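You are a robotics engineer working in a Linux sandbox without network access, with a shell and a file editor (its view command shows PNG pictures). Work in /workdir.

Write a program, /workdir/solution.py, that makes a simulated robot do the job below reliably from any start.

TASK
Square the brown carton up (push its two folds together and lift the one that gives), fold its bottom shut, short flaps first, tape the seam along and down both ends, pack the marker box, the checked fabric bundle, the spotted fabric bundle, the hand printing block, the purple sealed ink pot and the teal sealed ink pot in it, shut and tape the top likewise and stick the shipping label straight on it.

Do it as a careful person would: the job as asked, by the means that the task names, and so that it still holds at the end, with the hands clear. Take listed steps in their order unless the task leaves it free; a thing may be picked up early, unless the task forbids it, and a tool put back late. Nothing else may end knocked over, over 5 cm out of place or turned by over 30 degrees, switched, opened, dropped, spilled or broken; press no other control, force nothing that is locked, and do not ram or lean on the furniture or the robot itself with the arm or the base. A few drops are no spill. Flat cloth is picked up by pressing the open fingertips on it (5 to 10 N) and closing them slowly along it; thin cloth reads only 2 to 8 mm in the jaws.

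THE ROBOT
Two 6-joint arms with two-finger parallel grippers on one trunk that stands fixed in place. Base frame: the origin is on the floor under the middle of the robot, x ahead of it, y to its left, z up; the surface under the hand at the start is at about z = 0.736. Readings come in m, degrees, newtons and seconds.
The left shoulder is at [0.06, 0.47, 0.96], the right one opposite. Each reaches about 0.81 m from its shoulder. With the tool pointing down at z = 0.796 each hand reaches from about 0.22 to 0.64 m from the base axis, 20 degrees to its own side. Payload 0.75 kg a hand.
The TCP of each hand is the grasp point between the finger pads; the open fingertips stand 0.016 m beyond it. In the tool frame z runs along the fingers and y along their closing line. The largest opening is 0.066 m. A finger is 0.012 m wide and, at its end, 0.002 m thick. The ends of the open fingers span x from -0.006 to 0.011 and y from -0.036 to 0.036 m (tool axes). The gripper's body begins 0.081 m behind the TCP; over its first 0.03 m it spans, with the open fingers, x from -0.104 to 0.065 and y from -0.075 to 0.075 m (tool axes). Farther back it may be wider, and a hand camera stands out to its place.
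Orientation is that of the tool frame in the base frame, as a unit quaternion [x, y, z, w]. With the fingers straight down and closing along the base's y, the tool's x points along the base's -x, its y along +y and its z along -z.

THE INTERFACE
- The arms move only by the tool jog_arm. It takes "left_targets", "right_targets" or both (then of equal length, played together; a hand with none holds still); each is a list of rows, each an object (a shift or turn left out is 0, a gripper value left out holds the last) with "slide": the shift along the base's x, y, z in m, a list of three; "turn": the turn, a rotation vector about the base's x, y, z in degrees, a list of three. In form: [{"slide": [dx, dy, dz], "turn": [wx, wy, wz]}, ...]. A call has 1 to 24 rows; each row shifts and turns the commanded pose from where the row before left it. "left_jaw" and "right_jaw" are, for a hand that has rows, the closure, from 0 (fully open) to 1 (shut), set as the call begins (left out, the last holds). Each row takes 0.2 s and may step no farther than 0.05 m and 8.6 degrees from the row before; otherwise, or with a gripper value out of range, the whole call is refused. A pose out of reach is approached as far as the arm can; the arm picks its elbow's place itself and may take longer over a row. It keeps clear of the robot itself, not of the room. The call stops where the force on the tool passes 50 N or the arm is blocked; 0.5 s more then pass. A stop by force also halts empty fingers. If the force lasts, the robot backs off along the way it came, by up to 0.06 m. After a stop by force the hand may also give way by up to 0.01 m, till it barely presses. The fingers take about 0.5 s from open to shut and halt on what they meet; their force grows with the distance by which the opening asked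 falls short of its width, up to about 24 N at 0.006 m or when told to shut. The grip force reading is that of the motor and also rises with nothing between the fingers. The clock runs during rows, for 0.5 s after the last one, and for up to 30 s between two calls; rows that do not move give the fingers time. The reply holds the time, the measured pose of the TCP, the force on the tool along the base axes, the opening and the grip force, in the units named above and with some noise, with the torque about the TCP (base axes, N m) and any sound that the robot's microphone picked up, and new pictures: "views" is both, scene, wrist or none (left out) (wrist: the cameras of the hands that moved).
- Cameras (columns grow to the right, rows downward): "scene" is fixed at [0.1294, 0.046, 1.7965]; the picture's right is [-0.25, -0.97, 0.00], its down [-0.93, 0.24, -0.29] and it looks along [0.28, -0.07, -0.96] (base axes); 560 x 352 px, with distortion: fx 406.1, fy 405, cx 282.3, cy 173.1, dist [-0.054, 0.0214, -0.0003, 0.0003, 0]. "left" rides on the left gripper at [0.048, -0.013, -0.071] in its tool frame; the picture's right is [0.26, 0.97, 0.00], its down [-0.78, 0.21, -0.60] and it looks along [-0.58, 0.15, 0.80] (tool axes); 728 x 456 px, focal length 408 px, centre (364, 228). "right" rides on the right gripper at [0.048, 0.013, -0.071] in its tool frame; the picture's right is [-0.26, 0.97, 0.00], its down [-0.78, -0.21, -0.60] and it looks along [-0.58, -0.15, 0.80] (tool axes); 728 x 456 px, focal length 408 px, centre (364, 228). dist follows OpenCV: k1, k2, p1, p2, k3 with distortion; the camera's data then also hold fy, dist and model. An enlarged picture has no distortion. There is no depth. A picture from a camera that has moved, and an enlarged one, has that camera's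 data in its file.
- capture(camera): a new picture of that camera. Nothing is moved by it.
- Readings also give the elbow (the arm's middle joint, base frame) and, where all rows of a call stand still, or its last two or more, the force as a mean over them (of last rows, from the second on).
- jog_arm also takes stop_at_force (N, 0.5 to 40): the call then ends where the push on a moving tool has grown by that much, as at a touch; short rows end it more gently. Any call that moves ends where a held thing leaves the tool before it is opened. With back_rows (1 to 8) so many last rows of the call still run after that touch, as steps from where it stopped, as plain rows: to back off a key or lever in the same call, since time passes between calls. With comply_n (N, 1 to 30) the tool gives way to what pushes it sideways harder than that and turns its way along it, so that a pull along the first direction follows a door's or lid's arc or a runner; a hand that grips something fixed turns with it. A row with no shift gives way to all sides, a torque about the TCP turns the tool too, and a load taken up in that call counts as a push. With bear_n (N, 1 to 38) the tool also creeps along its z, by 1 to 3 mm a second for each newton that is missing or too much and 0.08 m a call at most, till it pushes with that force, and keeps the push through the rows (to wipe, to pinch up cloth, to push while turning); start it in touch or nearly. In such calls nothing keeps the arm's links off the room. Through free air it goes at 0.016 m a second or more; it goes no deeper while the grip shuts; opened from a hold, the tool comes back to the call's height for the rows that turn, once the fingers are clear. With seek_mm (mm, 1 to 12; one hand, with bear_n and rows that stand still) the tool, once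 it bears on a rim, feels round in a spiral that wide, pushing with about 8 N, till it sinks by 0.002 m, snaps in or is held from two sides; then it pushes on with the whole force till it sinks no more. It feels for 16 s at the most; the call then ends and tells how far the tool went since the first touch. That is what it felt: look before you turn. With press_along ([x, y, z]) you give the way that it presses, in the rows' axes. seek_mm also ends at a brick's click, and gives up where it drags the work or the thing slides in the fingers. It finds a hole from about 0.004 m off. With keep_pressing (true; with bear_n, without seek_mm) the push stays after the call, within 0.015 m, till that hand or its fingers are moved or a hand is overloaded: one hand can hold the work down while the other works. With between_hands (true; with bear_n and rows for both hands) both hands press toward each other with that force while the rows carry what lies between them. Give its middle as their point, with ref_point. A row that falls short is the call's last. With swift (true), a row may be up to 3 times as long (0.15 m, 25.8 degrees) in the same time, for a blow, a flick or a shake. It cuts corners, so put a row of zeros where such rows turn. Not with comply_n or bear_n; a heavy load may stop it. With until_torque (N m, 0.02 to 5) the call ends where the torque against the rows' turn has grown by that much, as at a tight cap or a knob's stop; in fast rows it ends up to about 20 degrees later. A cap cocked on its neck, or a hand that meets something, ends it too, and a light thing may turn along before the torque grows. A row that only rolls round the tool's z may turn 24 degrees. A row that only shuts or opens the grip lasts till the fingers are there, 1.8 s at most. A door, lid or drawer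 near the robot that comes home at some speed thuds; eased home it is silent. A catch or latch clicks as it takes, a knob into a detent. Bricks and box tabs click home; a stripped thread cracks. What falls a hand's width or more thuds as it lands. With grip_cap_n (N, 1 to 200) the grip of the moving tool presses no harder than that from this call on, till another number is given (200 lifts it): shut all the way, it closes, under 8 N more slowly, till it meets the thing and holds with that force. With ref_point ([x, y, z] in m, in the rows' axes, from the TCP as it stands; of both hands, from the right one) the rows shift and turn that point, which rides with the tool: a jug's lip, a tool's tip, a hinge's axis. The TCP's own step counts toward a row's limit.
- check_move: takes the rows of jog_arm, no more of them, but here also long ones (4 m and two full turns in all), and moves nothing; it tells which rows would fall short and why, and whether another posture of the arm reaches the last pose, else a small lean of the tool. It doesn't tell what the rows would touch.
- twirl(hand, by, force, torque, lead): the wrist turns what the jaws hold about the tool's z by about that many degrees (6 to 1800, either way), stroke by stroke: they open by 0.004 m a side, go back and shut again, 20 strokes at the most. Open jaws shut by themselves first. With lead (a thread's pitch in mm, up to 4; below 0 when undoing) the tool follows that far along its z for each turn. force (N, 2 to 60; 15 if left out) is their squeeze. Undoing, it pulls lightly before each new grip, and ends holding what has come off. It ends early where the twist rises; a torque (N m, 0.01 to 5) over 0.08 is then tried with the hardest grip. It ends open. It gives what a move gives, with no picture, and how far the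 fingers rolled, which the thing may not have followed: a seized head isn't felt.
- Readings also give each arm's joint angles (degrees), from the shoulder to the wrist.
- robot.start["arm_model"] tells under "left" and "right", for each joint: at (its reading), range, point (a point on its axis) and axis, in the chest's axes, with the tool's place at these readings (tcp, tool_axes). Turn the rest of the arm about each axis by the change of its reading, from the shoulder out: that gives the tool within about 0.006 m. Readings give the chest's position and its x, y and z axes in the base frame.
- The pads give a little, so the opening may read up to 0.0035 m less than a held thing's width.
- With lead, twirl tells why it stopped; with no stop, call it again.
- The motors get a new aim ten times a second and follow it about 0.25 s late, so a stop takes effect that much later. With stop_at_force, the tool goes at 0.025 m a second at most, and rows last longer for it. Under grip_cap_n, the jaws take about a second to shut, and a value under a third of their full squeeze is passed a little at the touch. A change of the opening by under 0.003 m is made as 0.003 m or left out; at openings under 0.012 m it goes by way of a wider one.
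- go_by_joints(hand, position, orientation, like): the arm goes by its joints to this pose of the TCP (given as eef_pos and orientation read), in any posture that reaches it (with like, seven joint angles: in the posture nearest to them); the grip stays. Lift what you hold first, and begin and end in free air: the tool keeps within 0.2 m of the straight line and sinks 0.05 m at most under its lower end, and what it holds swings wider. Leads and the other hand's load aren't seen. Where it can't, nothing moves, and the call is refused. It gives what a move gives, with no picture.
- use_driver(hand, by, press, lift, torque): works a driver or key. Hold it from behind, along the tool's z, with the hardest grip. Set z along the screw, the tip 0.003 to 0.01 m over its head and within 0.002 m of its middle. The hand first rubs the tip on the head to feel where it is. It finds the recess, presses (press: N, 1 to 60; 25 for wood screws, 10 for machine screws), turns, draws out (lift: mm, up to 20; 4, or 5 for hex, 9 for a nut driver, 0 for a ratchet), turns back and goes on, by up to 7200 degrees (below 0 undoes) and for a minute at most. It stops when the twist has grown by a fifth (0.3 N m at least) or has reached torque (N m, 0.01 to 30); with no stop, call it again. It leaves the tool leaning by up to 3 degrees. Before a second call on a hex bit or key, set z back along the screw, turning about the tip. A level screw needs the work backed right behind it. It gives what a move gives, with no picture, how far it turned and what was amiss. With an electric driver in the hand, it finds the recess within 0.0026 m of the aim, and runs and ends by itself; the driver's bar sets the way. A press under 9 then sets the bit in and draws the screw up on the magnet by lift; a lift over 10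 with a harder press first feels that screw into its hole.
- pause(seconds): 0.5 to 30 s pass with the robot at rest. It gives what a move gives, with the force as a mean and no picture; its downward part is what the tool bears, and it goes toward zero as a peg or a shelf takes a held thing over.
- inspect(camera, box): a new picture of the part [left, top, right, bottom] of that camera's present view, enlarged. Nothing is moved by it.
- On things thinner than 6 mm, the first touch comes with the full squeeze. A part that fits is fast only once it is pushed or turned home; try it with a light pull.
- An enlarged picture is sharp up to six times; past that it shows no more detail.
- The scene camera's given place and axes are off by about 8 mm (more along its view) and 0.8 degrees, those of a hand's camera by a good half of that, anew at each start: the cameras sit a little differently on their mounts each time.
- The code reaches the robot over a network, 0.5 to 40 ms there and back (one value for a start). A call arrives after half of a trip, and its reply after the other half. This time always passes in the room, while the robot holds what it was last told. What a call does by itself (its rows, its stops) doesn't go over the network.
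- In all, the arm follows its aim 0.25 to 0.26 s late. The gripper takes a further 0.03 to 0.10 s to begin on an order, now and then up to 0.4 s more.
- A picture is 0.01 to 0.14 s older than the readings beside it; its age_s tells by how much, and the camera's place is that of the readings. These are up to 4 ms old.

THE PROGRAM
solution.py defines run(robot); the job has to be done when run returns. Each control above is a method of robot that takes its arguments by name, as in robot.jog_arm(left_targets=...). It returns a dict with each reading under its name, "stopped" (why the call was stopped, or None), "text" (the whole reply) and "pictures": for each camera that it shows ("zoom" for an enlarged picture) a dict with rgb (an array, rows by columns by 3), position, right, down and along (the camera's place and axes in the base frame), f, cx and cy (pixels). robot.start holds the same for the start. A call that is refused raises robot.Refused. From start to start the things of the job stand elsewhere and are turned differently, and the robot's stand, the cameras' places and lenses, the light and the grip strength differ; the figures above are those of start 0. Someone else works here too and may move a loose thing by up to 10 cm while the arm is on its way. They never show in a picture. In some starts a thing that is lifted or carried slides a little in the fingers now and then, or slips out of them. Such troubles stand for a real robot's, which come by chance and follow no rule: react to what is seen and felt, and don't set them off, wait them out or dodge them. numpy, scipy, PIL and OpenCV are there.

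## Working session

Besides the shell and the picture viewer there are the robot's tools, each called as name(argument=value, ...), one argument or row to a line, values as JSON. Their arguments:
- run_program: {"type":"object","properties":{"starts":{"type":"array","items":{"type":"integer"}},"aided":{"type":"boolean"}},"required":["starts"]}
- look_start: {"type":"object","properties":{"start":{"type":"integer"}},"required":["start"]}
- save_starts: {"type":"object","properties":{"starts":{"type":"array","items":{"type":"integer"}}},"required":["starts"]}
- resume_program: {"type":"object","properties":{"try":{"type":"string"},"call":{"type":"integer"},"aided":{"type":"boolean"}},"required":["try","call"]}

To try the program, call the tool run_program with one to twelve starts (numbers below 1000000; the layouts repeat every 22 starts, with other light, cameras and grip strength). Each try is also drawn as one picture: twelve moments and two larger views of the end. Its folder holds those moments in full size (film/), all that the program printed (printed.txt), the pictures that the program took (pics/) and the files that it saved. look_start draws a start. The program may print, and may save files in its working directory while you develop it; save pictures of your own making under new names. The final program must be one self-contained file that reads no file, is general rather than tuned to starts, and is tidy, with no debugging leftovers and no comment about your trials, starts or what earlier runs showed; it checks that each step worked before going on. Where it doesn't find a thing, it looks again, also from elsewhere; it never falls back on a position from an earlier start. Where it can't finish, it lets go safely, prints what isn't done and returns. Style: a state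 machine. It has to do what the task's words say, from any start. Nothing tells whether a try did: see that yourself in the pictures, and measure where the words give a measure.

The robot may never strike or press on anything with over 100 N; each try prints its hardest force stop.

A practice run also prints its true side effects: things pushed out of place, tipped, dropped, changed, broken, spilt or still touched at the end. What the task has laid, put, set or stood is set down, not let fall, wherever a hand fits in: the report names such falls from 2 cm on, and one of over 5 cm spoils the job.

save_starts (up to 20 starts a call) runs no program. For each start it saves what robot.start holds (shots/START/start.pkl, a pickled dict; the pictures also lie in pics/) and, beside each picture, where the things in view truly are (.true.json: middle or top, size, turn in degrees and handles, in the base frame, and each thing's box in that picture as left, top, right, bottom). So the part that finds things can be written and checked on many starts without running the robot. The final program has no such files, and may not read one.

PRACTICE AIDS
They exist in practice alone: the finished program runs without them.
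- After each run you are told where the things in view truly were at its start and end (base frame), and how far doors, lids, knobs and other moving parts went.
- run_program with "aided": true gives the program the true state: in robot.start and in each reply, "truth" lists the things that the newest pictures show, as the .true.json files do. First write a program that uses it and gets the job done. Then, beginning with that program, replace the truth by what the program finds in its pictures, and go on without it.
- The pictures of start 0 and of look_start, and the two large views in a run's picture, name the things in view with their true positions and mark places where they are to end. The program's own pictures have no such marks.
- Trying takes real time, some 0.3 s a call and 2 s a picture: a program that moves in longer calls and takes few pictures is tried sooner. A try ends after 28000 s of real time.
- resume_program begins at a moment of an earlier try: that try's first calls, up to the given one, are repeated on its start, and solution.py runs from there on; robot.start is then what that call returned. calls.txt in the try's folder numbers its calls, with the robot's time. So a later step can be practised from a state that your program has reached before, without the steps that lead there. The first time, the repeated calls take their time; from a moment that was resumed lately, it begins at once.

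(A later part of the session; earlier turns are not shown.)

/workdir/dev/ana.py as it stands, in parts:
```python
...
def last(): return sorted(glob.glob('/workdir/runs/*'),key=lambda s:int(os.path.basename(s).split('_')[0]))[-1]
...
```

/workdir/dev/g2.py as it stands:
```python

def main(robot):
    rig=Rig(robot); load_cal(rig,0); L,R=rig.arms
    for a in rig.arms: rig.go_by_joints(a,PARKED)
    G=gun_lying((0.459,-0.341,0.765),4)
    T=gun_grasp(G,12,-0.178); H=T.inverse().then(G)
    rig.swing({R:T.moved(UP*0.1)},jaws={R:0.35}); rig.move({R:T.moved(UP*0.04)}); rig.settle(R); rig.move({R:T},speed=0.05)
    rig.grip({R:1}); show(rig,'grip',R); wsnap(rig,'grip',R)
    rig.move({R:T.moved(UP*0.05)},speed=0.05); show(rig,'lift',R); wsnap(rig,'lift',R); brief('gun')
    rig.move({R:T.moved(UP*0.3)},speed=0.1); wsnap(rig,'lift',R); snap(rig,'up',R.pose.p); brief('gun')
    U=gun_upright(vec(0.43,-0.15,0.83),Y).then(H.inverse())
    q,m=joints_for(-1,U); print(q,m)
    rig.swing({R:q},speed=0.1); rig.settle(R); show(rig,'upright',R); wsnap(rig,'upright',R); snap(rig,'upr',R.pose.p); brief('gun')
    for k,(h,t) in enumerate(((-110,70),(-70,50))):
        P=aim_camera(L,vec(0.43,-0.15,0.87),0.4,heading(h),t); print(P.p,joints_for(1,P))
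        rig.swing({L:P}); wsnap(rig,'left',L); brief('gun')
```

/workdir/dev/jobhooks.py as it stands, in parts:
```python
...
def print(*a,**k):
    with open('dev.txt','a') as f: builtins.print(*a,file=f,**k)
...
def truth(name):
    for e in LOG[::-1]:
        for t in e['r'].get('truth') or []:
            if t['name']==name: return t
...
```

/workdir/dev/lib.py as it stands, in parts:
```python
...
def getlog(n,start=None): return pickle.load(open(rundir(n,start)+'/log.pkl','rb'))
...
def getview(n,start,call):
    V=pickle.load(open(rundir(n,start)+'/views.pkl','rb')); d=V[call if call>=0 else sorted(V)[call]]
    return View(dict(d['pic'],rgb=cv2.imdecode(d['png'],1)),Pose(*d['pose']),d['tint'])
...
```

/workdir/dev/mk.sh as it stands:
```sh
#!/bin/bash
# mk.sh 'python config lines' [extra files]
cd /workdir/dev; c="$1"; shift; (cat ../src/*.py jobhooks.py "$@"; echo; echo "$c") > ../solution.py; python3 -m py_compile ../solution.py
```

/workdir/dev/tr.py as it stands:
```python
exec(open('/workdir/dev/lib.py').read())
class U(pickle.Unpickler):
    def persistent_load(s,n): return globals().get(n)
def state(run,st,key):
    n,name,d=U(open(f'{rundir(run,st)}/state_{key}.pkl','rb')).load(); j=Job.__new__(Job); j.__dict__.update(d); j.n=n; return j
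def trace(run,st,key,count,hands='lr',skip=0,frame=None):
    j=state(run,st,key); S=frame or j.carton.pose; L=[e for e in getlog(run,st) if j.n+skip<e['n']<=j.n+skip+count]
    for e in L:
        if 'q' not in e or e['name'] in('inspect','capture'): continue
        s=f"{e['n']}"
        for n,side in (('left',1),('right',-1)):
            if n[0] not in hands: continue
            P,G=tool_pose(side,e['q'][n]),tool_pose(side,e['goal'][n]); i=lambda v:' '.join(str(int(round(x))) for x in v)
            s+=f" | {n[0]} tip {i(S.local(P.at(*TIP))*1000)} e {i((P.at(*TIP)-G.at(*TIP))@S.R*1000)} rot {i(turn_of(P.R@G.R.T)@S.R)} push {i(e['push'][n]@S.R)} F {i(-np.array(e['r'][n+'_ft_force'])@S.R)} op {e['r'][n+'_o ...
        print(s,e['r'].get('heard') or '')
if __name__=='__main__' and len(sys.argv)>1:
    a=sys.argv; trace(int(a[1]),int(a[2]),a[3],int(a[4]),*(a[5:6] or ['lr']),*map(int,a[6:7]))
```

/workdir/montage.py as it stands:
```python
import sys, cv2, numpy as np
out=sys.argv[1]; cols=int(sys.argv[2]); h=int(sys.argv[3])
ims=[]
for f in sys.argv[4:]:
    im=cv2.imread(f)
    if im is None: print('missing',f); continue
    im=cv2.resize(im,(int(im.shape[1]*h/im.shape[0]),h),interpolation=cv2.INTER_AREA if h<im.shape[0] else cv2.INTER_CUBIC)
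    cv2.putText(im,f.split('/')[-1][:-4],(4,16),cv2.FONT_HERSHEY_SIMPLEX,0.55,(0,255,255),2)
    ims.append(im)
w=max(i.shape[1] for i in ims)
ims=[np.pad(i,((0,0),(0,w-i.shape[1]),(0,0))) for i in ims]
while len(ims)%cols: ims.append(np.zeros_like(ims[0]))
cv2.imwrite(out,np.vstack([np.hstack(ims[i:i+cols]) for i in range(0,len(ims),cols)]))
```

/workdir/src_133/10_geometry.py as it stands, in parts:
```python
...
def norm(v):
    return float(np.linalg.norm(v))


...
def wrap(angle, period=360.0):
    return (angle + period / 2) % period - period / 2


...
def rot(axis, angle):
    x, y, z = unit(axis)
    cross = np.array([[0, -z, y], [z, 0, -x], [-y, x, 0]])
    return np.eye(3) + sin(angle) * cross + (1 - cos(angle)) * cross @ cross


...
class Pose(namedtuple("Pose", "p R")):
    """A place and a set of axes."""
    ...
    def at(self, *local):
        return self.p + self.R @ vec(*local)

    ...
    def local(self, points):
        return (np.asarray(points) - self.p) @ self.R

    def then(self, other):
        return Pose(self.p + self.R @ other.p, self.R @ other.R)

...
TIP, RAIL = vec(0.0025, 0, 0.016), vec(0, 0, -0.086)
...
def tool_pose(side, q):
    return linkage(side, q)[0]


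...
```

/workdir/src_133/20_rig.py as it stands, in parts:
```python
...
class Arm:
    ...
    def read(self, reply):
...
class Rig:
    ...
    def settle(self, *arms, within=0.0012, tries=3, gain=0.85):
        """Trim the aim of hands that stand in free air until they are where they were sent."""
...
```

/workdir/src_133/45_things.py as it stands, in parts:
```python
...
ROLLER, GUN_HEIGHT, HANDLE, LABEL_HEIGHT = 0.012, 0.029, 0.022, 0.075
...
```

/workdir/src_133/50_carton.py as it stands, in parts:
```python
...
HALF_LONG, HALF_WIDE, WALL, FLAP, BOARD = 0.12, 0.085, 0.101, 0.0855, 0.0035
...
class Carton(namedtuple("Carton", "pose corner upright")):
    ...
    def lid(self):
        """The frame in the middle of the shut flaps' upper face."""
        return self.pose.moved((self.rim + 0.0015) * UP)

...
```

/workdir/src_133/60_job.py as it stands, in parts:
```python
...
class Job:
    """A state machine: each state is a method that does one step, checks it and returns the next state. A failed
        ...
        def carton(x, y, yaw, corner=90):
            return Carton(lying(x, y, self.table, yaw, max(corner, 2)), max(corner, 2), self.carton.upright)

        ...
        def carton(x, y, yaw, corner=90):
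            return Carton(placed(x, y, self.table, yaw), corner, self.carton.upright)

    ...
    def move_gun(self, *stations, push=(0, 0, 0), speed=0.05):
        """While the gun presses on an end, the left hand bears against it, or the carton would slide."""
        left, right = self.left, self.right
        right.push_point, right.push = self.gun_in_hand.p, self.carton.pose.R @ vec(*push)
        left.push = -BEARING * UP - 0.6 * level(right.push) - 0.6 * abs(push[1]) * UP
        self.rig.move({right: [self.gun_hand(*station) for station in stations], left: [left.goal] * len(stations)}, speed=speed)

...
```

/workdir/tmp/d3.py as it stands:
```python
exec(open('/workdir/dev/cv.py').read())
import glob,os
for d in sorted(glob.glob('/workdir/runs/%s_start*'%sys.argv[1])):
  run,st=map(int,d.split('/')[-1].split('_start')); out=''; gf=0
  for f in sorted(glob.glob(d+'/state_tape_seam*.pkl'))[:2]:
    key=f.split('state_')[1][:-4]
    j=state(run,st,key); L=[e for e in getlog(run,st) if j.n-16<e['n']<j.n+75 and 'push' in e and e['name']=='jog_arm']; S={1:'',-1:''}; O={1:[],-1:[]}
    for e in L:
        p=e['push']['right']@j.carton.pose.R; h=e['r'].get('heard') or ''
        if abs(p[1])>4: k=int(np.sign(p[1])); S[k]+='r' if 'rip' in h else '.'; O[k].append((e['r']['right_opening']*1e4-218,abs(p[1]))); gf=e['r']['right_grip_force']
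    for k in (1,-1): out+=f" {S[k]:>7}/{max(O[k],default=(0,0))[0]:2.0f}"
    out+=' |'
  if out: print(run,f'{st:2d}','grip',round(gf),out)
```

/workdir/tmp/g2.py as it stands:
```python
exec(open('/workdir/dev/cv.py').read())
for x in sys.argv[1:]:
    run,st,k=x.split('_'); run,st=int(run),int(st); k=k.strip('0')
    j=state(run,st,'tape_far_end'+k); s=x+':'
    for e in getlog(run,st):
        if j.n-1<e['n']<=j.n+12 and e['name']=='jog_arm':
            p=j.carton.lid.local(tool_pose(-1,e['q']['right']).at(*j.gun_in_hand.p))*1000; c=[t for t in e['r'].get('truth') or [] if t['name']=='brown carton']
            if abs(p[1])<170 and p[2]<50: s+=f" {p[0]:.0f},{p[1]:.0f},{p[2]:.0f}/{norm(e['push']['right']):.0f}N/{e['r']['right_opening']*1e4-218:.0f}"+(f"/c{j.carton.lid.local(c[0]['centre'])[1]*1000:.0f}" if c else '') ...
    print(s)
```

```bash
cd /workdir; python3 tmp/d3.py 133; python3 tmp/g2.py 133_32_0 133_33_0 133_33_1 133_33_2; sed -n 29,41p runs/133_start32/dev.txt | cut -c1-120;  sed -n 136,183p runs/133_start33/dev.txt | cut -c1-120
```

```text
133 20 grip 26     rr.r/ 2    r..r/ 2 |    r..r/ 2    r..r/ 2 |
133 21 grip 29     rr.r/ 2    r..r/ 4 |    r..r/10    r.r./ 8 |
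133 22 grip 27     r..r/ 2    r..r/ 2 |    r..r/ 2    r..r/ 5 |
133 23 grip 32     r..r/ 2    r..r/ 2 |   .rr.r/ 9    rr../ 6 |
133 24 grip 33     r..r/ 1    r..r/ 1 |    r..r/ 1    rr../ 1 |
133 25 grip 33    r...r/10    r.r./10 |    rr.r/10    r.r./10 |
133 29 grip 33     r..r/ 1    r..r/ 0 |    r..r/ 0    r..r/ 0 |
133 32 grip 33     rr.r/ 9 ......../23 |
133 33 grip 33     rr.r/ 3    r..r/ 0 |    r..r/ 0 r......./20 |
133 35 grip 32     r..r/11    r.r./ 8 |    rr.r/11    r.r./ 8 |
133 37 grip 33     r..r/-1    r..r/ 2 |    r..r/ 2    rr.r/ 2 |
133 40 grip 27     r..r/ 2    r..r/ 2 |  .r...r/11    rr../ 9 |
133_32_0: 1,116,18/6N/0/c0 -1,144,1/0N/0/c0 -0,148,-13/0N/0/c0 0,146,-16/0N/0/c0 0,131,-15/5N/5/c0 1,127,-13/6N/11/c0 2,123,-13/7N/13/c0 2,118,-13/8N/19/c0 3,115,-12/9N/21/c0SNAP 1,113,-17/9N/23/c0 0,113,-26/9N/23/c0 -0,114,-35/9N/23/c0
133_33_0: -3,125,9/6N/0/c2 -3,143,-1/0N/0/c2 -3,148,-17/0N/0/c2 -0,146,-15/0N/0/c2 -1,136,-17/5N/0/c1RIP -1,135,-26/5N/0/c1 -1,135,-32/5N/0/c1 -2,135,-40/5N/0/c1RIP -2,137,-40/2N/0/c1SNAP -1,149,26/0N/0/c1
133_33_1: 0,119,9/6N/0/c-2 2,144,-1/0N/0/c-2 2,148,-16/0N/0/c-2 2,146,-14/0N/0/c-2 1,145,-14/0N/0/c-2 -1,143,-16/0N/0/c-2 -2,136,-16/5N/0/c-2RIP -3,135,-24/5N/0/c-2 -3,135,-33/5N/3/c-2 -3,135,-41/5N/3/c-2 -2,133,-42/6N/3/c-2 -1,131,-41/7N/5/c-2 0,124,-41/8N/15/c-2
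133_33_2: -5,128,2/6N/0/c-3 -0,142,-2/0N/0/c-3 0,146,-17/0N/0/c-3 1,146,-17/0N/0/c-3 -1,142,-14/0N/0/c-3 -1,146,-15/0N/0/c-3 -1,134,-19/5N/0/c-3 -0,133,-19/6N/3/c-2 -0,133,-18/7N/3/c-2 0,131,-17/8N/5/c-2 1,126,-16/9N/10/c-2 -0,122,-23/9N/12/c-2 -1,121,-33/9N/12/c-2
== 194 take_gun t=293 k=0.75
    tape g scene [2. 4.] 0 hand [-4.  5.] 0 sh 0.83
   red 0.31
== 210 tape_near_end t=314 k=0.75
   gun err [ 0. -2. -5.] 88
   near end rips 3 snaps 0 calls 7 [   2. -127.   -5.]
== 224 tape_seam t=333 k=0.75
   near half rips 7 snaps 0 calls 16 [-1. 11. 16.]
      lid l lag [-1. -1. -1.]
   far half rips 5 snaps 0 calls 15 [  1. 116.  18.]
== 266 tape_far_end t=383 k=0.75
   far end rips 0 snaps 1 calls 10 [ -0. 114. -35.]
tape_far_end: the tape did not run onto the far end
       
== 649 take_gun1 t=953 k=0.67
    tape g scene [-9. -9.] 2 hand [-15.  -7.] 0 sh 0.87
   red 0.37
== 664 tape_near_end1 t=972 k=0.67
   gun err [4. 4. 7.] 82
   near end rips 2 snaps 0 calls 8 [   1. -131.  -11.]
== 679 tape_seam1 t=992 k=0.67
   near half rips 7 snaps 0 calls 17 [-0. 13. 11.]
      lid l lag [-0. -2.  1.]
   far half rips 5 snaps 0 calls 14 [  0. 119.   9.]
== 722 tape_far_end1 t=1042 k=0.67
   far end rips 1 snaps 0 calls 12 [  1. 119. -41.]
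       
== 739 put_gun_back1 t=1064 k=0.67
== 754 check_tape1 t=1094 k=0.67
      card 0.99 table 0.005   755  seen [ 0.401 -0.03 ] 53 th 90/None err [1. 5. 3.] 1.2 t90 
      contrast 0.39 0.60
      contrast 0.00 0.31
      contrast 0.16 0.18
check_tape: the tape does not go down both ends
== 759 review_flaps t=1101 k=0.67
== 761 check_tape2 t=1103 k=0.67
      card 0.98 table 0.006   762  seen [ 0.401 -0.03 ] 54 th 90/None err [1. 6. 3.] 1.6 t90 
      contrast 0.39 0.60
      contrast 0.01 0.29
      contrast 0.19 0.19
check_tape: the tape does not go down both ends
== 766 review_flaps1 t=1110 k=0.67
      card 0.98 table 0.005   769  seen [ 0.401 -0.03 ] 53 th 90/None err [1. 6. 3.] 1.4 t90 
      site off 13 3
    cc [-0.6 -0.2  0.1]
      card 0.98 table 0.005   786  seen [ 0.409 -0.04 ] 52 th 90/None err [-1.  6.  3.] 2.1 t90 
== 786 steady_lid t=1135 k=0.67
      lid l lag [ 0. -1.  1.]
== 789 take_gun2 t=1142 k=0.67
    tape g scene [ -8. -10.] 2 hand [-12.  -8.] 1 sh 0.86
   red 0.36
== 804 tape_near_end2 t=1162 k=0.67
   gun err [0. 5. 9.] 83
   near end rips 4 snaps 0 calls 8 [   1. -132.  -10.]
== 818 tape_seam2 t=1181 k=0.67
   near half rips 8 snaps 1 calls 14 [-1. 15.  9.]
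      lid l lag [-0. -0.  1.]
   far half rips 5 snaps 0 calls 12 [ -5. 128.   2.]
== 856 tape_far_end2 t=1223 k=0.67
   far end rips 0 snaps 0 calls 12 [ -1. 121. -42.]
tape_far_end: the tape did not run onto the far end
```

```bash
cd /workdir; cat > tmp/g3.py <<'E'
exec(open('/workdir/dev/cv.py').read())
for x in sys.argv[1:]:
    run,st,k=x.split('_'); run,st=int(run),int(st); k=k.strip('0')
    j=state(run,st,'tape_far_end'+k); print(x)
    for e in getlog(run,st):
        if j.n<e['n']<=j.n+13 and e['name']=='jog_arm' and norm(e['push']['right'])>1:
            G=tool_pose(-1,e['q']['right']).then(j.gun_in_hand); T={t['name']:t for t in e['r'].get('truth') or []}; g,c=T.get('red tape gun'),T.get('brown carton'); lid=j.carton.lid
            i=lambda v:np.round(v*1000).astype(int)
            print('  ',e['n'],i(lid.local(G.p)),'N%.0f'%norm(e['push']['right']),'mid',i(lid.local(G.at(-0.1415,0.0505,-0.002))),'true',g and (i(lid.local(g['centre'])),g['tilt'],round(wrap(g['yaw']-lid.yaw,90))),'cart',c and i(lid.local(c['centre'])),'L',i(lid.local(tool_pose(1,e['q']['left']).at(*TIP))),e['r'].get('heard') or '')
E
python3 tmp/g3.py 133_32_0 133_33_1 133_33_0 133_29_0 133_25_0; ls runs/133_start32/*.png runs/133_start32/film | tr '\n' ' '
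```

```text
133_32_0
   270 [  0 131 -15] N5 mid [  3 220 106] true (array([  2, 220, 101]), 86, -10) cart [-87   0 -51] L [60 30  5] 
   271 [  1 127 -13] N6 mid [  4 216 108] true (array([  2, 216, 101]), 86, -12) cart [-85   0 -51] L [60 30  5] 
   272 [  2 123 -13] N7 mid [  5 212 108] true (array([  2, 213, 100]), 86, -14) cart [-85   0 -51] L [60 30  5] 
   273 [  2 118 -13] N8 mid [  7 208 107] true (array([  2, 210,  98]), 86, -17) cart [-85   0 -51] L [60 30  5] 
   274 [  3 115 -12] N9 mid [  7 206 108] true (array([  2, 208,  99]), 86, -18) cart [-85   0 -51] L [60 30  5] snap
   275 [  1 113 -17] N9 mid [  7 205 102] true (array([  2, 208,  92]), 85, -19) cart [-85   0 -51] L [60 30  5] 
   276 [  0 113 -26] N9 mid [  7 205  92] true (array([  1, 209,  83]), 85, -20) cart [-85   0 -51] L [60 30  5] 
   277 [  0 114 -35] N9 mid [  6 206  83] true (array([  1, 209,  74]), 85, -20) cart [-85   0 -51] L [60 30  5] 
133_33_1
   728 [ -2 136 -16] N5 mid [  0 225 105] true (array([  0, 219, 106]), 86, -7) cart [ 82  -2 -55] L [60 31  3] rip
   729 [ -3 135 -24] N5 mid [ -1 223  98] true (array([  0, 217,  98]), 86, -8) cart [ 82  -2 -55] L [60 31  3] 
   730 [ -3 135 -33] N5 mid [  0 223  89] true (array([  0, 217,  89]), 86, -8) cart [ 82  -2 -55] L [60 31  3] 
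   731 [ -3 135 -41] N5 mid [  0 223  80] true (array([  0, 217,  80]), 86, -8) cart [ 82  -2 -55] L [60 31  3] 
   732 [ -2 133 -42] N6 mid [  1 221  79] true (array([  0, 216,  79]), 87, -8) cart [ 82  -2 -55] L [60 31  3] 
   733 [ -1 131 -41] N7 mid [  2 220  80] true (array([  1, 214,  79]), 87, -9) cart [ 82  -2 -55] L [60 31  3] 
   734 [  0 124 -41] N8 mid [  4 214  79] true (array([  0, 210,  77]), 87, -13) cart [ 82  -2 -55] L [60 31  3] 
   735 [  1 119 -41] N9 mid [  5 209  79] true (array([  0, 206,  76]), 86, -17) cart [ 82  -2 -55] L [60 31  3] 
133_33_0
   275 [ -1 136 -17] N5 mid [  2 224 105] true (array([  2, 217, 107]), 87, -7) cart [-92   1 -53] L [60 29  6] rip
   276 [ -1 135 -26] N5 mid [  2 224  96] true (array([  1, 217,  97]), 87, -7) cart [-92   1 -53] L [60 29  5] 
   277 [ -1 135 -32] N5 mid [  2 223  90] true (array([  1, 217,  92]), 87, -7) cart [-92   1 -53] L [60 29  5] 
   278 [ -2 135 -40] N5 mid [  1 223  82] true (array([  1, 217,  83]), 87, -7) cart [-92   1 -53] L [60 29  5] rip
   279 [ -2 137 -40] N2 mid [  1 186 102] true (array([  1, 180, 103]), 86, -8) cart [-92   1 -53] L [60 30  6] snap
133_29_0
   266 [  0 136 -18] N5 mid [  2 224 104] true (array([  6, 221, 104]), 88, -4) cart [-87   2 -52] L [59 30  5] rip
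   267 [ -1 136 -25] N5 mid [  2 223  98] true (array([  6, 221,  98]), 88, -4) cart [-87   2 -52] L [59 30  5] 
   268 [ -1 136 -33] N5 mid [  2 223  89] true (array([  6, 221,  90]), 88, -4) cart [-87   2 -52] L [59 30  5] 
   269 [ -1 136 -41] N5 mid [  2 224  82] true (array([  6, 221,  82]), 88, -4) cart [-87   2 -52] L [59 30  5] rip
   270 [ -1 138 -43] N2 mid [  2 186 100] true (array([  6, 183,  99]), 87, -5) cart [-87   2 -52] L [59 31  5] snap
133_25_0
   280 [  0 147 -16] N5 mid [  0 234 107] true (array([ -3, 232, 108]), 91, 1) cart [-88  -1 -52] L [61 30  3] rip
   281 [  0 147 -22] N5 mid [ -1 233 101] true (array([ -4, 232, 102]), 91, 1) cart [-88  -1 -52] L [61 30  3] 
   282 [  0 147 -32] N5 mid [  0 234  91] true (array([ -4, 232,  92]), 91, 1) cart [-88  -1 -52] L [61 30  3] rip
   283 [  0 147 -40] N5 mid [  0 234  83] true (array([ -3, 232,  84]), 91, 1) cart [-88  -1 -52] L [61 30  3] 
   284 [  1 149 -39] N2 mid [  1 195 104] true (array([ -2, 194, 105]), 91, 1) cart [-87  -2 -52] L [61 30  3] rip
runs/133_start32/film.png runs/133_start32/s194_fold_back.png runs/133_start32/s278_tape_far_end.png runs/133_start32/s279_give_up2.png  runs/133_start32/film: 00_0s.png 01_28s.png 02_49s.png 03_78s.png 04_98s.png 05_123s.png 06_148s.png 07_185s.png 08_222s.png 09_277s.png 10_326s.png 11_396s.png 
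```

```bash
cd /workdir; python3 - <<'E'
exec(open('/workdir/dev/cv.py').read())
V=pickle.load(open(f'/workdir/runs/133_start33/views.pkl','rb')); ks=[k for k in V if 664<k<760]; print(ks)
for k in ks: cv2.imwrite(f'tmp/w{k}.png',getview(133,33,k).rgb[:,:,::-1])
import os; os.system('python3 montage.py tmp/m.png 3 330 runs/133_start32/s278_tape_far_end.png '+' '.join(f'tmp/w{k}.png' for k in ks[:5]))
E
```

```text
[668, 669, 739, 755, 757, 758]
```

View /workdir/tmp/m.png

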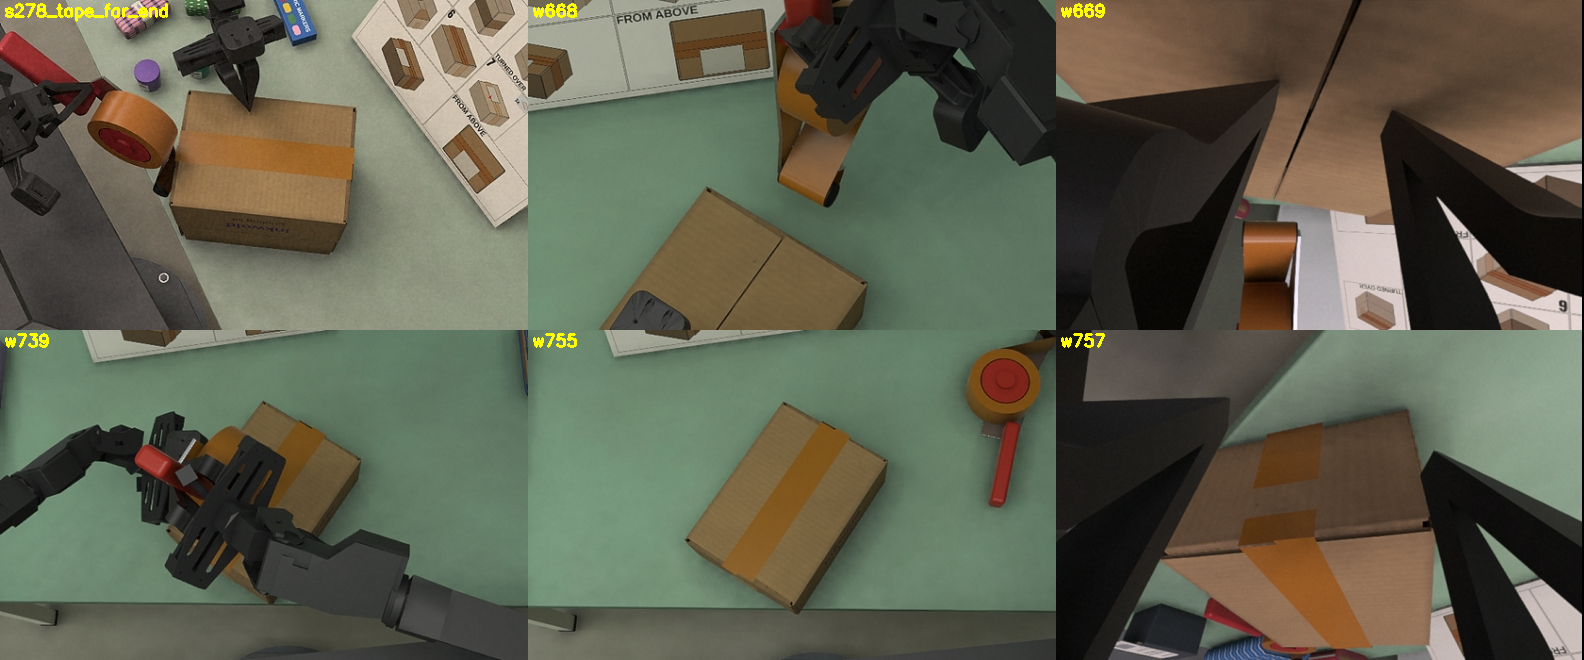

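```bash
cd /workdir; cat > tmp/g4.py <<'E'
exec(open('/workdir/dev/cv.py').read())
import glob
for d in sorted(glob.glob('/workdir/runs/%s_start*'%sys.argv[1])):
  run,st=map(int,d.split('/')[-1].split('_start')); L=getlog(run,st)
  for f in sorted(glob.glob(d+'/state_tape_far_end*.pkl'))[:2]:
    j=state(run,st,f.split('state_')[1][:-4]); lid=j.carton.lid; s=f'{run} {st:2d} '; last=None; near=''
    for e in L:
        if j.n-70<e['n']<=j.n+14 and e['name']=='jog_arm':
            T={t['name']:t for t in e['r'].get('truth') or []}; g,c=T.get('red tape gun'),T.get('brown carton')
            G=tool_pose(-1,e['q']['right']).then(j.gun_in_hand); p=e['push']['right']@lid.R; r='r' if 'rip' in (e['r'].get('heard') or '') else ''
            if not g: continue
            if p[1]>4: near+=f" {g['tilt']-90}{r}"
            if e['n']<=j.n: continue
            cy=wrap(c['yaw']-lid.yaw,90) if c else 0
            t=f"{wrap(g['yaw']-lid.yaw,90)-cy:.0f}/{g['tilt']-90}"
            if p[1]<-4:
                if last: s+=last; last=None
                s+=' '+t+r
            elif norm(p)<1 and 'air' not in s: last=f'c{cy:.0f} bel {wrap(G.yaw-lid.yaw,90):.0f} air {t} |'
    print(s,'  near',near)
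E
python3 tmp/g4.py 133; python3 tmp/g4.py 128
```

```text
133 20 c1 bel -0 air -3/-1 | -4/-2r -4/-2 -4/-2 -4/-2r   near  -2r -2r -2 -2r
133 20 c0 bel -0 air -3/-2 | -2/-2r -2/-2 -3/-2 -3/-2r   near  -2r -2 -2 -2r
133 21 c1 bel 0 air -4/-2 | -4/-2r -4/-2 -4/-2 -4/-2r   near  -3r -3r -3 -3r
133 21 c0 bel 0 air -2/-1 | -1/0r -1/0 -1/0r -1/0   near  -2r -2 -2 -2r
133 22 c1 bel -0 air -4/-1 | -4/-1r -4/-1 -4/-1 -4/-1r   near  -4r -3 -3 -3r
133 22 c-1 bel -0 air -5/-2 | -5/-3r -5/-3 -5/-3 -5/-3r   near  -5r -4 -4 -4r
133 23 c0 bel -0 air -3/0 | -3/-1r -3/-1 -3/0 -4/0r   near  -2r -2 -2 -2r
133 23 c-1 bel -0 air -1/0 | 0/0r -1/1r -1/1 -1/1   near  -1 -1r -1r -1 -1r
133 24 c-0 bel 0 air -5/-2 | -5/-3r -5/-3 -4/-2 -4/-2r   near  -3r -3 -3 -3r
133 24 c-1 bel -0 air -4/-2 | -5/-3r -5/-3r -5/-3 -5/-3   near  -4r -4 -4 -4r
133 25 c2 bel 0 air -2/1 | -2/1r -2/1 -2/1r -2/1   near  0r 0 0 0 0r
133 25 c-1 bel 1 air 0/0 | 0/-1r -1/-1 -1/-1r -1/-1   near  -1r -1r -1 -1r
133 29 c0 bel -0 air -4/-2 | -4/-2r -4/-2 -4/-2 -4/-2r   near  -3r -3 -3 -3r
133 29 c-0 bel -0 air -4/-2 | -4/-3r -4/-3 -4/-2 -4/-2r   near  -4r -4 -4 -4r
133 32 c1 bel -0 air -10/-4 | -11/-4 -13/-4 -15/-4 -18/-4 -19/-4 -20/-5 -21/-5 -21/-5   near  -3r -2r -2 -2r
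133 33 c-1 bel -0 air -6/-2 | -6/-3r -6/-3 -6/-3 -6/-3r   near  -4r -4r -4 -3r
133 33 c-2 bel -0 air -5/-3 | -5/-4r -6/-4 -6/-4 -6/-4 -6/-3 -7/-3 -11/-3 -16/-4   near  -4r -4 -4 -4r
133 35 c-1 bel -0 air -2/1 | -1/2r -1/2 -1/2r -1/2   near  0r 0 0 0r
133 35 c-1 bel 0 air -2/-1 | -1/-1r -1/-1 -1/-1r -1/-1   near  -2r -2r -2 -2r
133 37 c1 bel 0 air -6/-2 | -5/-2r -5/-2 -5/-2 -5/-2r   near  -3r -3 -3 -3r
133 37 c-1 bel 0 air -4/-2 | -4/-3r -4/-3r -4/-3 -4/-3r   near  -3r -4 -4 -4r
133 40 c-0 bel 0 air -4/-1 | -3/-1r -4/-2 -4/-2 -4/-2r   near  -3r -3 -3 -3r
133 40 c-1 bel 0 air -2/1 | -1/1r -1/1r -1/1 -1/1   near  -1 -1r -1 -1 0 0r
128  1 c-0 bel 0 air -5/-2 | -6/-3r -6/-4 -6/-3 -6/-3   near  -4r -4 -4r -4
128 12 c1 bel -0 air -3/0 | -3/0r -3/0 -4/0 -4/0r   near  -4r -3 -3 -3r
128 12 c-0 bel 0 air -3/1 | -3/1r -2/1 -2/1r -3/1   near  -3r -2 -2r -3
128 14 c1 bel -1 air -4/-1 | -5/-2r -4/-2 -4/-2 -4/-2r   near  -2r -2 -2 -3r
128 14 c1 bel 0 air -4/-2 | -4/-2r -4/-2r -4/-2 -5/-2   near  -3r -3r -3 -3r
128 15 c0 bel 0 air 1/2 | 0/1 0/0 -1/0 -1/0 -2/-1 -2/0 -2/-1 -2/-1   near  -2 -2 -2r -1r -1 -1r
128 16 c0 bel -0 air -3/-1 | -2/0r -2/0r -2/0 -3/0   near  -2r -2r -2 -2
128 16 c-1 bel 0 air -2/-1 | -2/-1r -2/-1 -2/-1r -2/-1   near  -2r -2r -2 -2
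128 18 c1 bel 1 air -3/0 | -6/0r -6/0r -6/0 -6/0r   near  -3 -3r -2 -2 -1r
128 18 c-1 bel -0 air -4/-2 | -5/-2r -5/-3 -5/-2 -5/-2   near  -3r -2 -2 -2
128  2 c-1 bel -0 air -3/-2 | -4/-2r -4/-2 -4/-2 -4/-2r   near  -2r -2r -2 -2r
128  2 c-0 bel -0 air -4/-2 | -4/-2r -4/-3 -4/-2 -4/-2r   near  -2r -3 -2 -2r
128  4 c1 bel -0 air -2/1 | -1/2r -2/2r -2/2 -2/2   near  0 0r 0 0 0r
128  4 c-1 bel -0 air 0/1 | 0/1r 0/1 0/1r 0/2   near  -1 -1r -1r -1 -1r
128  5 c1 bel -0 air -5/-2 | -5/-2r -5/-2 -6/-2 -6/-2r   near  -2r -2 -2 -2r
128  5 c-0 bel -0 air 0/0 | 1/-1r 1/0 1/0r 1/0   near  -1r -1 -1 -1r
128  6 c0 bel 0 air -2/0 | -5/0r -5/1 -5/0r -5/0   near  -1r -1 -1 0r
128  6 c-0 bel 0 air -4/-2 | -4/-3r -4/-2 -5/-2 -5/-2r   near  -3r -3 -3r -3
128  8 c0 bel -0 air -4/-2 | -3/-2r -4/-2 -5/-2r -5/-2   near  -3r -3 -3 -3r
128  8 c-1 bel 0 air -3/-2 | -3/-2r -3/-2r -3/-2 -3/-2   near  -3r -3 -3r -3
128  9 c1 bel 0 air -5/-2 | -5/-2r -5/-2 -5/-2 -5/-2r   near  -3r -3 -3 -3r
128  9 c-0 bel 0 air -1/0 | -1/0r -1/0r -2/0 -1/0   near  -2r -2 -2 -2r
```

```bash
cd /workdir; cat > tmp/g5.py <<'E'
exec(open('/workdir/dev/cv.py').read())
for x in sys.argv[1:]:
    run,st,k=x.split('_'); run,st=int(run),int(st); k=k.strip('0')
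    j=state(run,st,'tape_far_end'+k); n0=state(run,st,'tape_near_end'+k).n; s=x; lid=j.carton.lid; last=None
    for e in getlog(run,st):
        if n0+2<e['n']<=j.n+4 and 'q' in e:
            G=tool_pose(-1,e['q']['right']).then(j.gun_in_hand); g={t['name']:t for t in e['r'].get('truth') or []}.get('red tape gun')
            if g:
                d=(round(g['tilt']-math.degrees(math.acos(G.R[2,2]))),round((G.local(g['centre'])[2]+0.002)*1000))
                if not last or abs(d[0]-last[0])>1 or abs(d[1]-last[1])>1 or e['n']>j.n-1: s+=f" {e['n']}(y{lid.local(G.p)[1]*1000:.0f}):{d[0]},{d[1]}"+(f",yaw{wrap(g['yaw']-G.yaw,90):.0f}" if e['n']>j.n-1 else ''); last=d
    print(s)
E
python3 tmp/g5.py 133_32_0 133_33_1 133_33_0 133_25_0 133_29_0 133_35_0; grep -h "gun err" runs/133_*/dev.txt | tr -s ' \n' ' ' | sed 's/gun err//g'
```

```text
133_32_0 213(y-167):-2,-5 235(y-38):-2,-3 251(y10):-4,-4 259(y44):-5,-2 261(y63):-7,-2 266(y116):-8,-1,yaw-28 267(y144):-5,0,yaw-9 268(y148):-5,0,yaw-8 269(y146):-4,0,yaw-9 270(y131):-4,1,yaw-9
133_33_1 667(y-171):-4,7 693(y-16):-5,5 705(y10):-5,3 722(y119):-5,2,yaw-23 723(y144):-4,0,yaw-7 724(y148):-3,0,yaw-7 725(y146):-3,0,yaw-7 726(y145):-3,-1,yaw-7
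133_33_0 219(y-168):-4,8 233(y-94):-3,6 250(y12):-4,4 268(y86):-4,2 271(y125):-5,2,yaw-21 272(y143):-3,0,yaw-6 273(y148):-3,-1,yaw-6 274(y146):-2,-1,yaw-7 275(y136):-2,0,yaw-6
133_25_0 220(y-270):1,-1 241(y-87):-1,-1 251(y12):0,1 274(y116):-1,2,yaw-1 275(y144):1,4,yaw0 276(y148):1,4,yaw0 277(y149):0,4,yaw-0 278(y148):1,5,yaw-0
133_29_0 211(y-315):-2,-2 244(y11):-2,-4 262(y120):-3,-3,yaw-12 263(y142):-2,-4,yaw-4 264(y147):-2,-4,yaw-4 265(y144):-2,-5,yaw-4 266(y136):-2,-4,yaw-4
133_35_0 215(y-248):0,6 216(y-169):0,9 236(y-84):0,7 253(y13):-1,5 255(y14):0,7 270(y117):-1,6,yaw-2 271(y143):2,6,yaw-2 272(y146):2,6,yaw-2 273(y146):2,5,yaw-2 274(y145):2,6,yaw-2
  [-1. 2. -6.] 83  [-1. 3. -6.] 83  [ 4. 0. -6.] 82  [ 3. 2. -3.] 88  [ 3. 3. -5.] 82  [ 3. 3. -6.] 83  [-2. -1. -1.] 82  [-1. 2. 1.] 88  [ 3. -3. 4.] 83  [ 3. -2. 4.] 82  [ 2. 3. -1.] 90  [ 2. 3. -1.] 88  [-1. 1. -2.] 81  [-2. 2. -4.] 85  [ 0. -2. -5.] 88  [3. 6. 8.] 82  [4. 4. 7.] 82  [0. 5. 9.] 83  [2. 5. 7.] 82  [1. 6. 8.] 82  [-1. 3. 10.] 89  [-1. 3. 8.] 88  [ 3. -1. -1.] 83  [ 3. -1. -2.] 82  [0. 1. 1.] 83  [-1. 3. 6.] 91 
```

```bash
cd /workdir; head -c 600 dev/x_skew.py; grep -n "== .* tape_far_end " runs/133_start{29,32,33}/dev.txt; cat > dev/x.py <<'E'
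def trial(self):
    wall = HALF_LONG + BOARD + ROLLER; rig=self.rig; base=self.gun_in_hand
    self.move_gun((0.11, 0.02, 14), (wall + 0.004, 0.02, 25), (wall + 0.004, 0, 52))
    for lean,d in [(55,d) for d in (0,-2,-4,-6,3,6,8,10,12)]+[(48,-4),(48,-6)]:
        self.gun_in_hand=base.then(Pose(np.zeros(3),rot(Y,d))); s=''
        self.move_gun((wall+0.009,-0.012,lean)); rig.settle(self.right,within=0.002,gain=0.7)
        for z in (-0.012,-0.022,-0.032,-0.042):
            self.move_gun((wall,z,lean),push=-5*Y,speed=0.03); g=truth('red tape gun')
            s+=f" {wrap(g['yaw']-self.carton.lid.yaw,90):.0f}/{g['tilt']-90}"+(rig.reply.get('heard') or '')
        self.move_gun((wall+0.02,-0.04,45),(wall+0.02,0.03,40)); print(lean,d,s,rig.reply.get('heard'))
Job.trial=trial
E
dev/mk.sh "RESUME=('133_start29','tape_far_end','trial'); STOP='REVIEW'" x.py
```

```text
def sweep(self):
    rig,right=self.rig,self.right
    self.see_gun_in_hand()
    wall = -HALF_LONG - BOARD - ROLLER
    self.move_gun((wall - 0.016, 0, -5,-10))
    for z,DIR in ((-0.040,1),(-0.011,-1)):
        sk=-10*DIR; out=''
        self.move_gun((wall - 0.016, z, -5,sk)); rig.settle(right,within=0.002,gain=0.7)
        for k in range(14):
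            b=rig.sounds['rip']
            self.move_gun((wall,z,-5,sk),push=5*Y,speed=0.03)
            G=right.pose.then(self.gun_in_hand); ax=wrap(bearing(G.R[:,2])-self.carton.pose.yaw,180)
            r=rig.sounds['rip']>b
            out+=f" {aruns/133_start29/dev.txt:39:== 262 tape_far_end t=370 k=0.69
runs/133_start32/dev.txt:39:== 266 tape_far_end t=383 k=0.75
runs/133_start33/dev.txt:39:== 271 tape_far_end t=380 k=0.73
```

resume_program(
  try="133_start29",
  call=262,
  aided=true,
)

```text
start 29: the program ran to its end; ended at 440 s after 49 calls; force stops 0; side effects: kit carton back bottom is still touched; kit gun is still touched; picture: runs/134_start29/film.png
truly, at the start (base frame, m): brown carton middle [0.445, 0.024, 0.74], turned -93.0 degrees; marker box middle [0.631, 0.24, 0.748], turned -97.0 degrees; brown carton inside top [0.4, 0.026, 0.826], turned -93.0 degrees; checked fabric bundle middle [0.379, 0.318, 0.754], turned -88.0 degrees; spotted fabric bundle middle [0.524, 0.31, 0.754], turned -88.0 degrees; hand printing block middle [0.529, 0.21, 0.759], turned -85.0 degrees; sealed ink pot middle [0.349, 0.219, 0.758], turned -73.0 degrees; sealed ink pot middle [0.439, 0.215, 0.758], turned -73.0 degrees; shipping label middle [0.413, -0.515, 0.813], turned -93.0 degrees; brown carton back bottom flap middle [0.342, -0.141, 0.75], turned to 0.0 degrees (shut 90.0, open 0.0); brown carton front bottom flap middle [0.351, 0.029, 0.74], turned to 0.0 degrees (shut 90.0, open 0.0); brown carton left bottom flap middle [0.357, 0.064, 0.747], turned to 0.0 degrees (shut 90.0, open 0.0); brown carton back wall middle [0.436, -0.146, 0.75], turned to 178.0 degrees (shut 90.0, open 0.0); brown carton left wall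 middle [0.446, 0.059, 0.747], turned to 2.0 degrees (shut 90.0, open 0.0); brown carton back top flap middle [0.53, -0.15, 0.75], turned to 0.0 degrees (shut 90.0, open 0.0); brown carton front top flap middle [0.538, 0.019, 0.74], turned to 0.0 degrees (shut 90.0, open 0.0)
truly, at the end (base frame, m): brown carton middle [0.363, -0.124, 0.874], turned -38.0 degrees; marker box middle [0.631, 0.24, 0.748], turned -97.0 degrees; brown carton inside top [0.417, -0.055, 0.919], turned -38.0 degrees; checked fabric bundle middle [0.379, 0.318, 0.754], turned -88.0 degrees; spotted fabric bundle middle [0.524, 0.31, 0.754], turned -88.0 degrees; hand printing block middle [0.529, 0.21, 0.759], turned -85.0 degrees; sealed ink pot middle [0.349, 0.219, 0.758], turned -73.0 degrees; sealed ink pot middle [0.439, 0.215, 0.758], turned -73.0 degrees; shipping label middle [0.413, -0.515, 0.813], turned -93.0 degrees; brown carton back bottom flap middle [0.449, -0.025, 0.925], turned to 90.3 degrees (shut 90.0, open 0.0); red tape gun middle [0.263, 0.102, 1.002], turned -52.0 degrees; brown carton left bottom flap middle [0.356, -0.01, 0.921], turned to 90.0 degrees (shut 90.0, open 0.0); brown carton front bottom flap middle [0.39, -0.09, 0.925], turned to 90.1 degrees (shut 90.0, open 0.0); brown carton left wall middle [0.323, 0.018, 0.874], turned to 87.7 degrees (shut 90.0, open 0.0); brown carton right bottom flap middle [0.482, -0.105, 0.921], turned to 90.0 degrees (shut 90.0, open 0.0); brown carton left top flap middle [0.323, 0.019, 0.785], turned to -1.2 degrees (shut 90.0, open 0.0)
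truly, parts that move: brown carton back bottom flap turns from 90 (shut) to 0 (open) degrees: 0 at the start, -12.2 to 90.3 on the way, 90.3 at the end; brown carton front bottom flap turns from 90 (shut) to 0 (open) degrees: 0 at the start, -0.8 to 90.3 on the way, 90.1 at the end; brown carton left bottom flap turns from 90 (shut) to 0 (open) degrees: 0 at the start, -0.1 to 94.6 on the way, 90 at the end; brown carton back wall turns from 90 (shut) to 0 (open) degrees: 178 at the start, 45 to 178 on the way, 92.3 at the end; brown carton left wall turns from 90 (shut) to 0 (open) degrees: 2 at the start, 2 to 135 on the way, 87.7 at the end; brown carton back top flap turns from 90 (shut) to 0 (open) degrees: 0 at the start, -1.9 to 3.3 on the way, -1.9 at the end; brown carton front top flap turns from 90 (shut) to 0 (open) degrees: 0 at the start, -4.7 to 1.5 on the way, 0.4 at the end; brown carton left top flap turns from 90 (shut) to 0 (open) degrees: 0 at the start, -1.3 to 0.2 on the way, -1.2 at the end
```

```bash
cd /workdir; cat runs/134_start29/dev.txt | tail -60; cat dev/x.py
```

```text
== 262 trial t=370 k=0.69
55 0  -4/-2rip -4/-2 -4/-2 -4/-2 rip
55 -2  -1/0rip -1/-1rip -1/0 -1/-1rip None
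55 -4  1/1rip 1/1 1/1 1/1rip None
55 -6  3/2rip 4/2 4/2 4/2rip None
55 3  -8/-4rip -8/-4 -7/-3 -7/-3rip None
55 6  -11/-5rip -11/-6 -11/-5 -11/-5rip None
trial: the right hand cannot reach [0.25 0.12 1.11]
== 311 review_flaps t=440 k=0.69
end 311
def trial(self):
    wall = HALF_LONG + BOARD + ROLLER; rig=self.rig; base=self.gun_in_hand
    self.move_gun((0.11, 0.02, 14), (wall + 0.004, 0.02, 25), (wall + 0.004, 0, 52))
    for lean,d in [(55,d) for d in (0,-2,-4,-6,3,6,8,10,12)]+[(48,-4),(48,-6)]:
        self.gun_in_hand=base.then(Pose(np.zeros(3),rot(Y,d))); s=''
        self.move_gun((wall+0.009,-0.012,lean)); rig.settle(self.right,within=0.002,gain=0.7)
        for z in (-0.012,-0.022,-0.032,-0.042):
            self.move_gun((wall,z,lean),push=-5*Y,speed=0.03); g=truth('red tape gun')
            s+=f" {wrap(g['yaw']-self.carton.lid.yaw,90):.0f}/{g['tilt']-90}"+(rig.reply.get('heard') or '')
        self.move_gun((wall+0.02,-0.04,45),(wall+0.02,0.03,40)); print(lean,d,s,rig.reply.get('heard'))
Job.trial=trial
```

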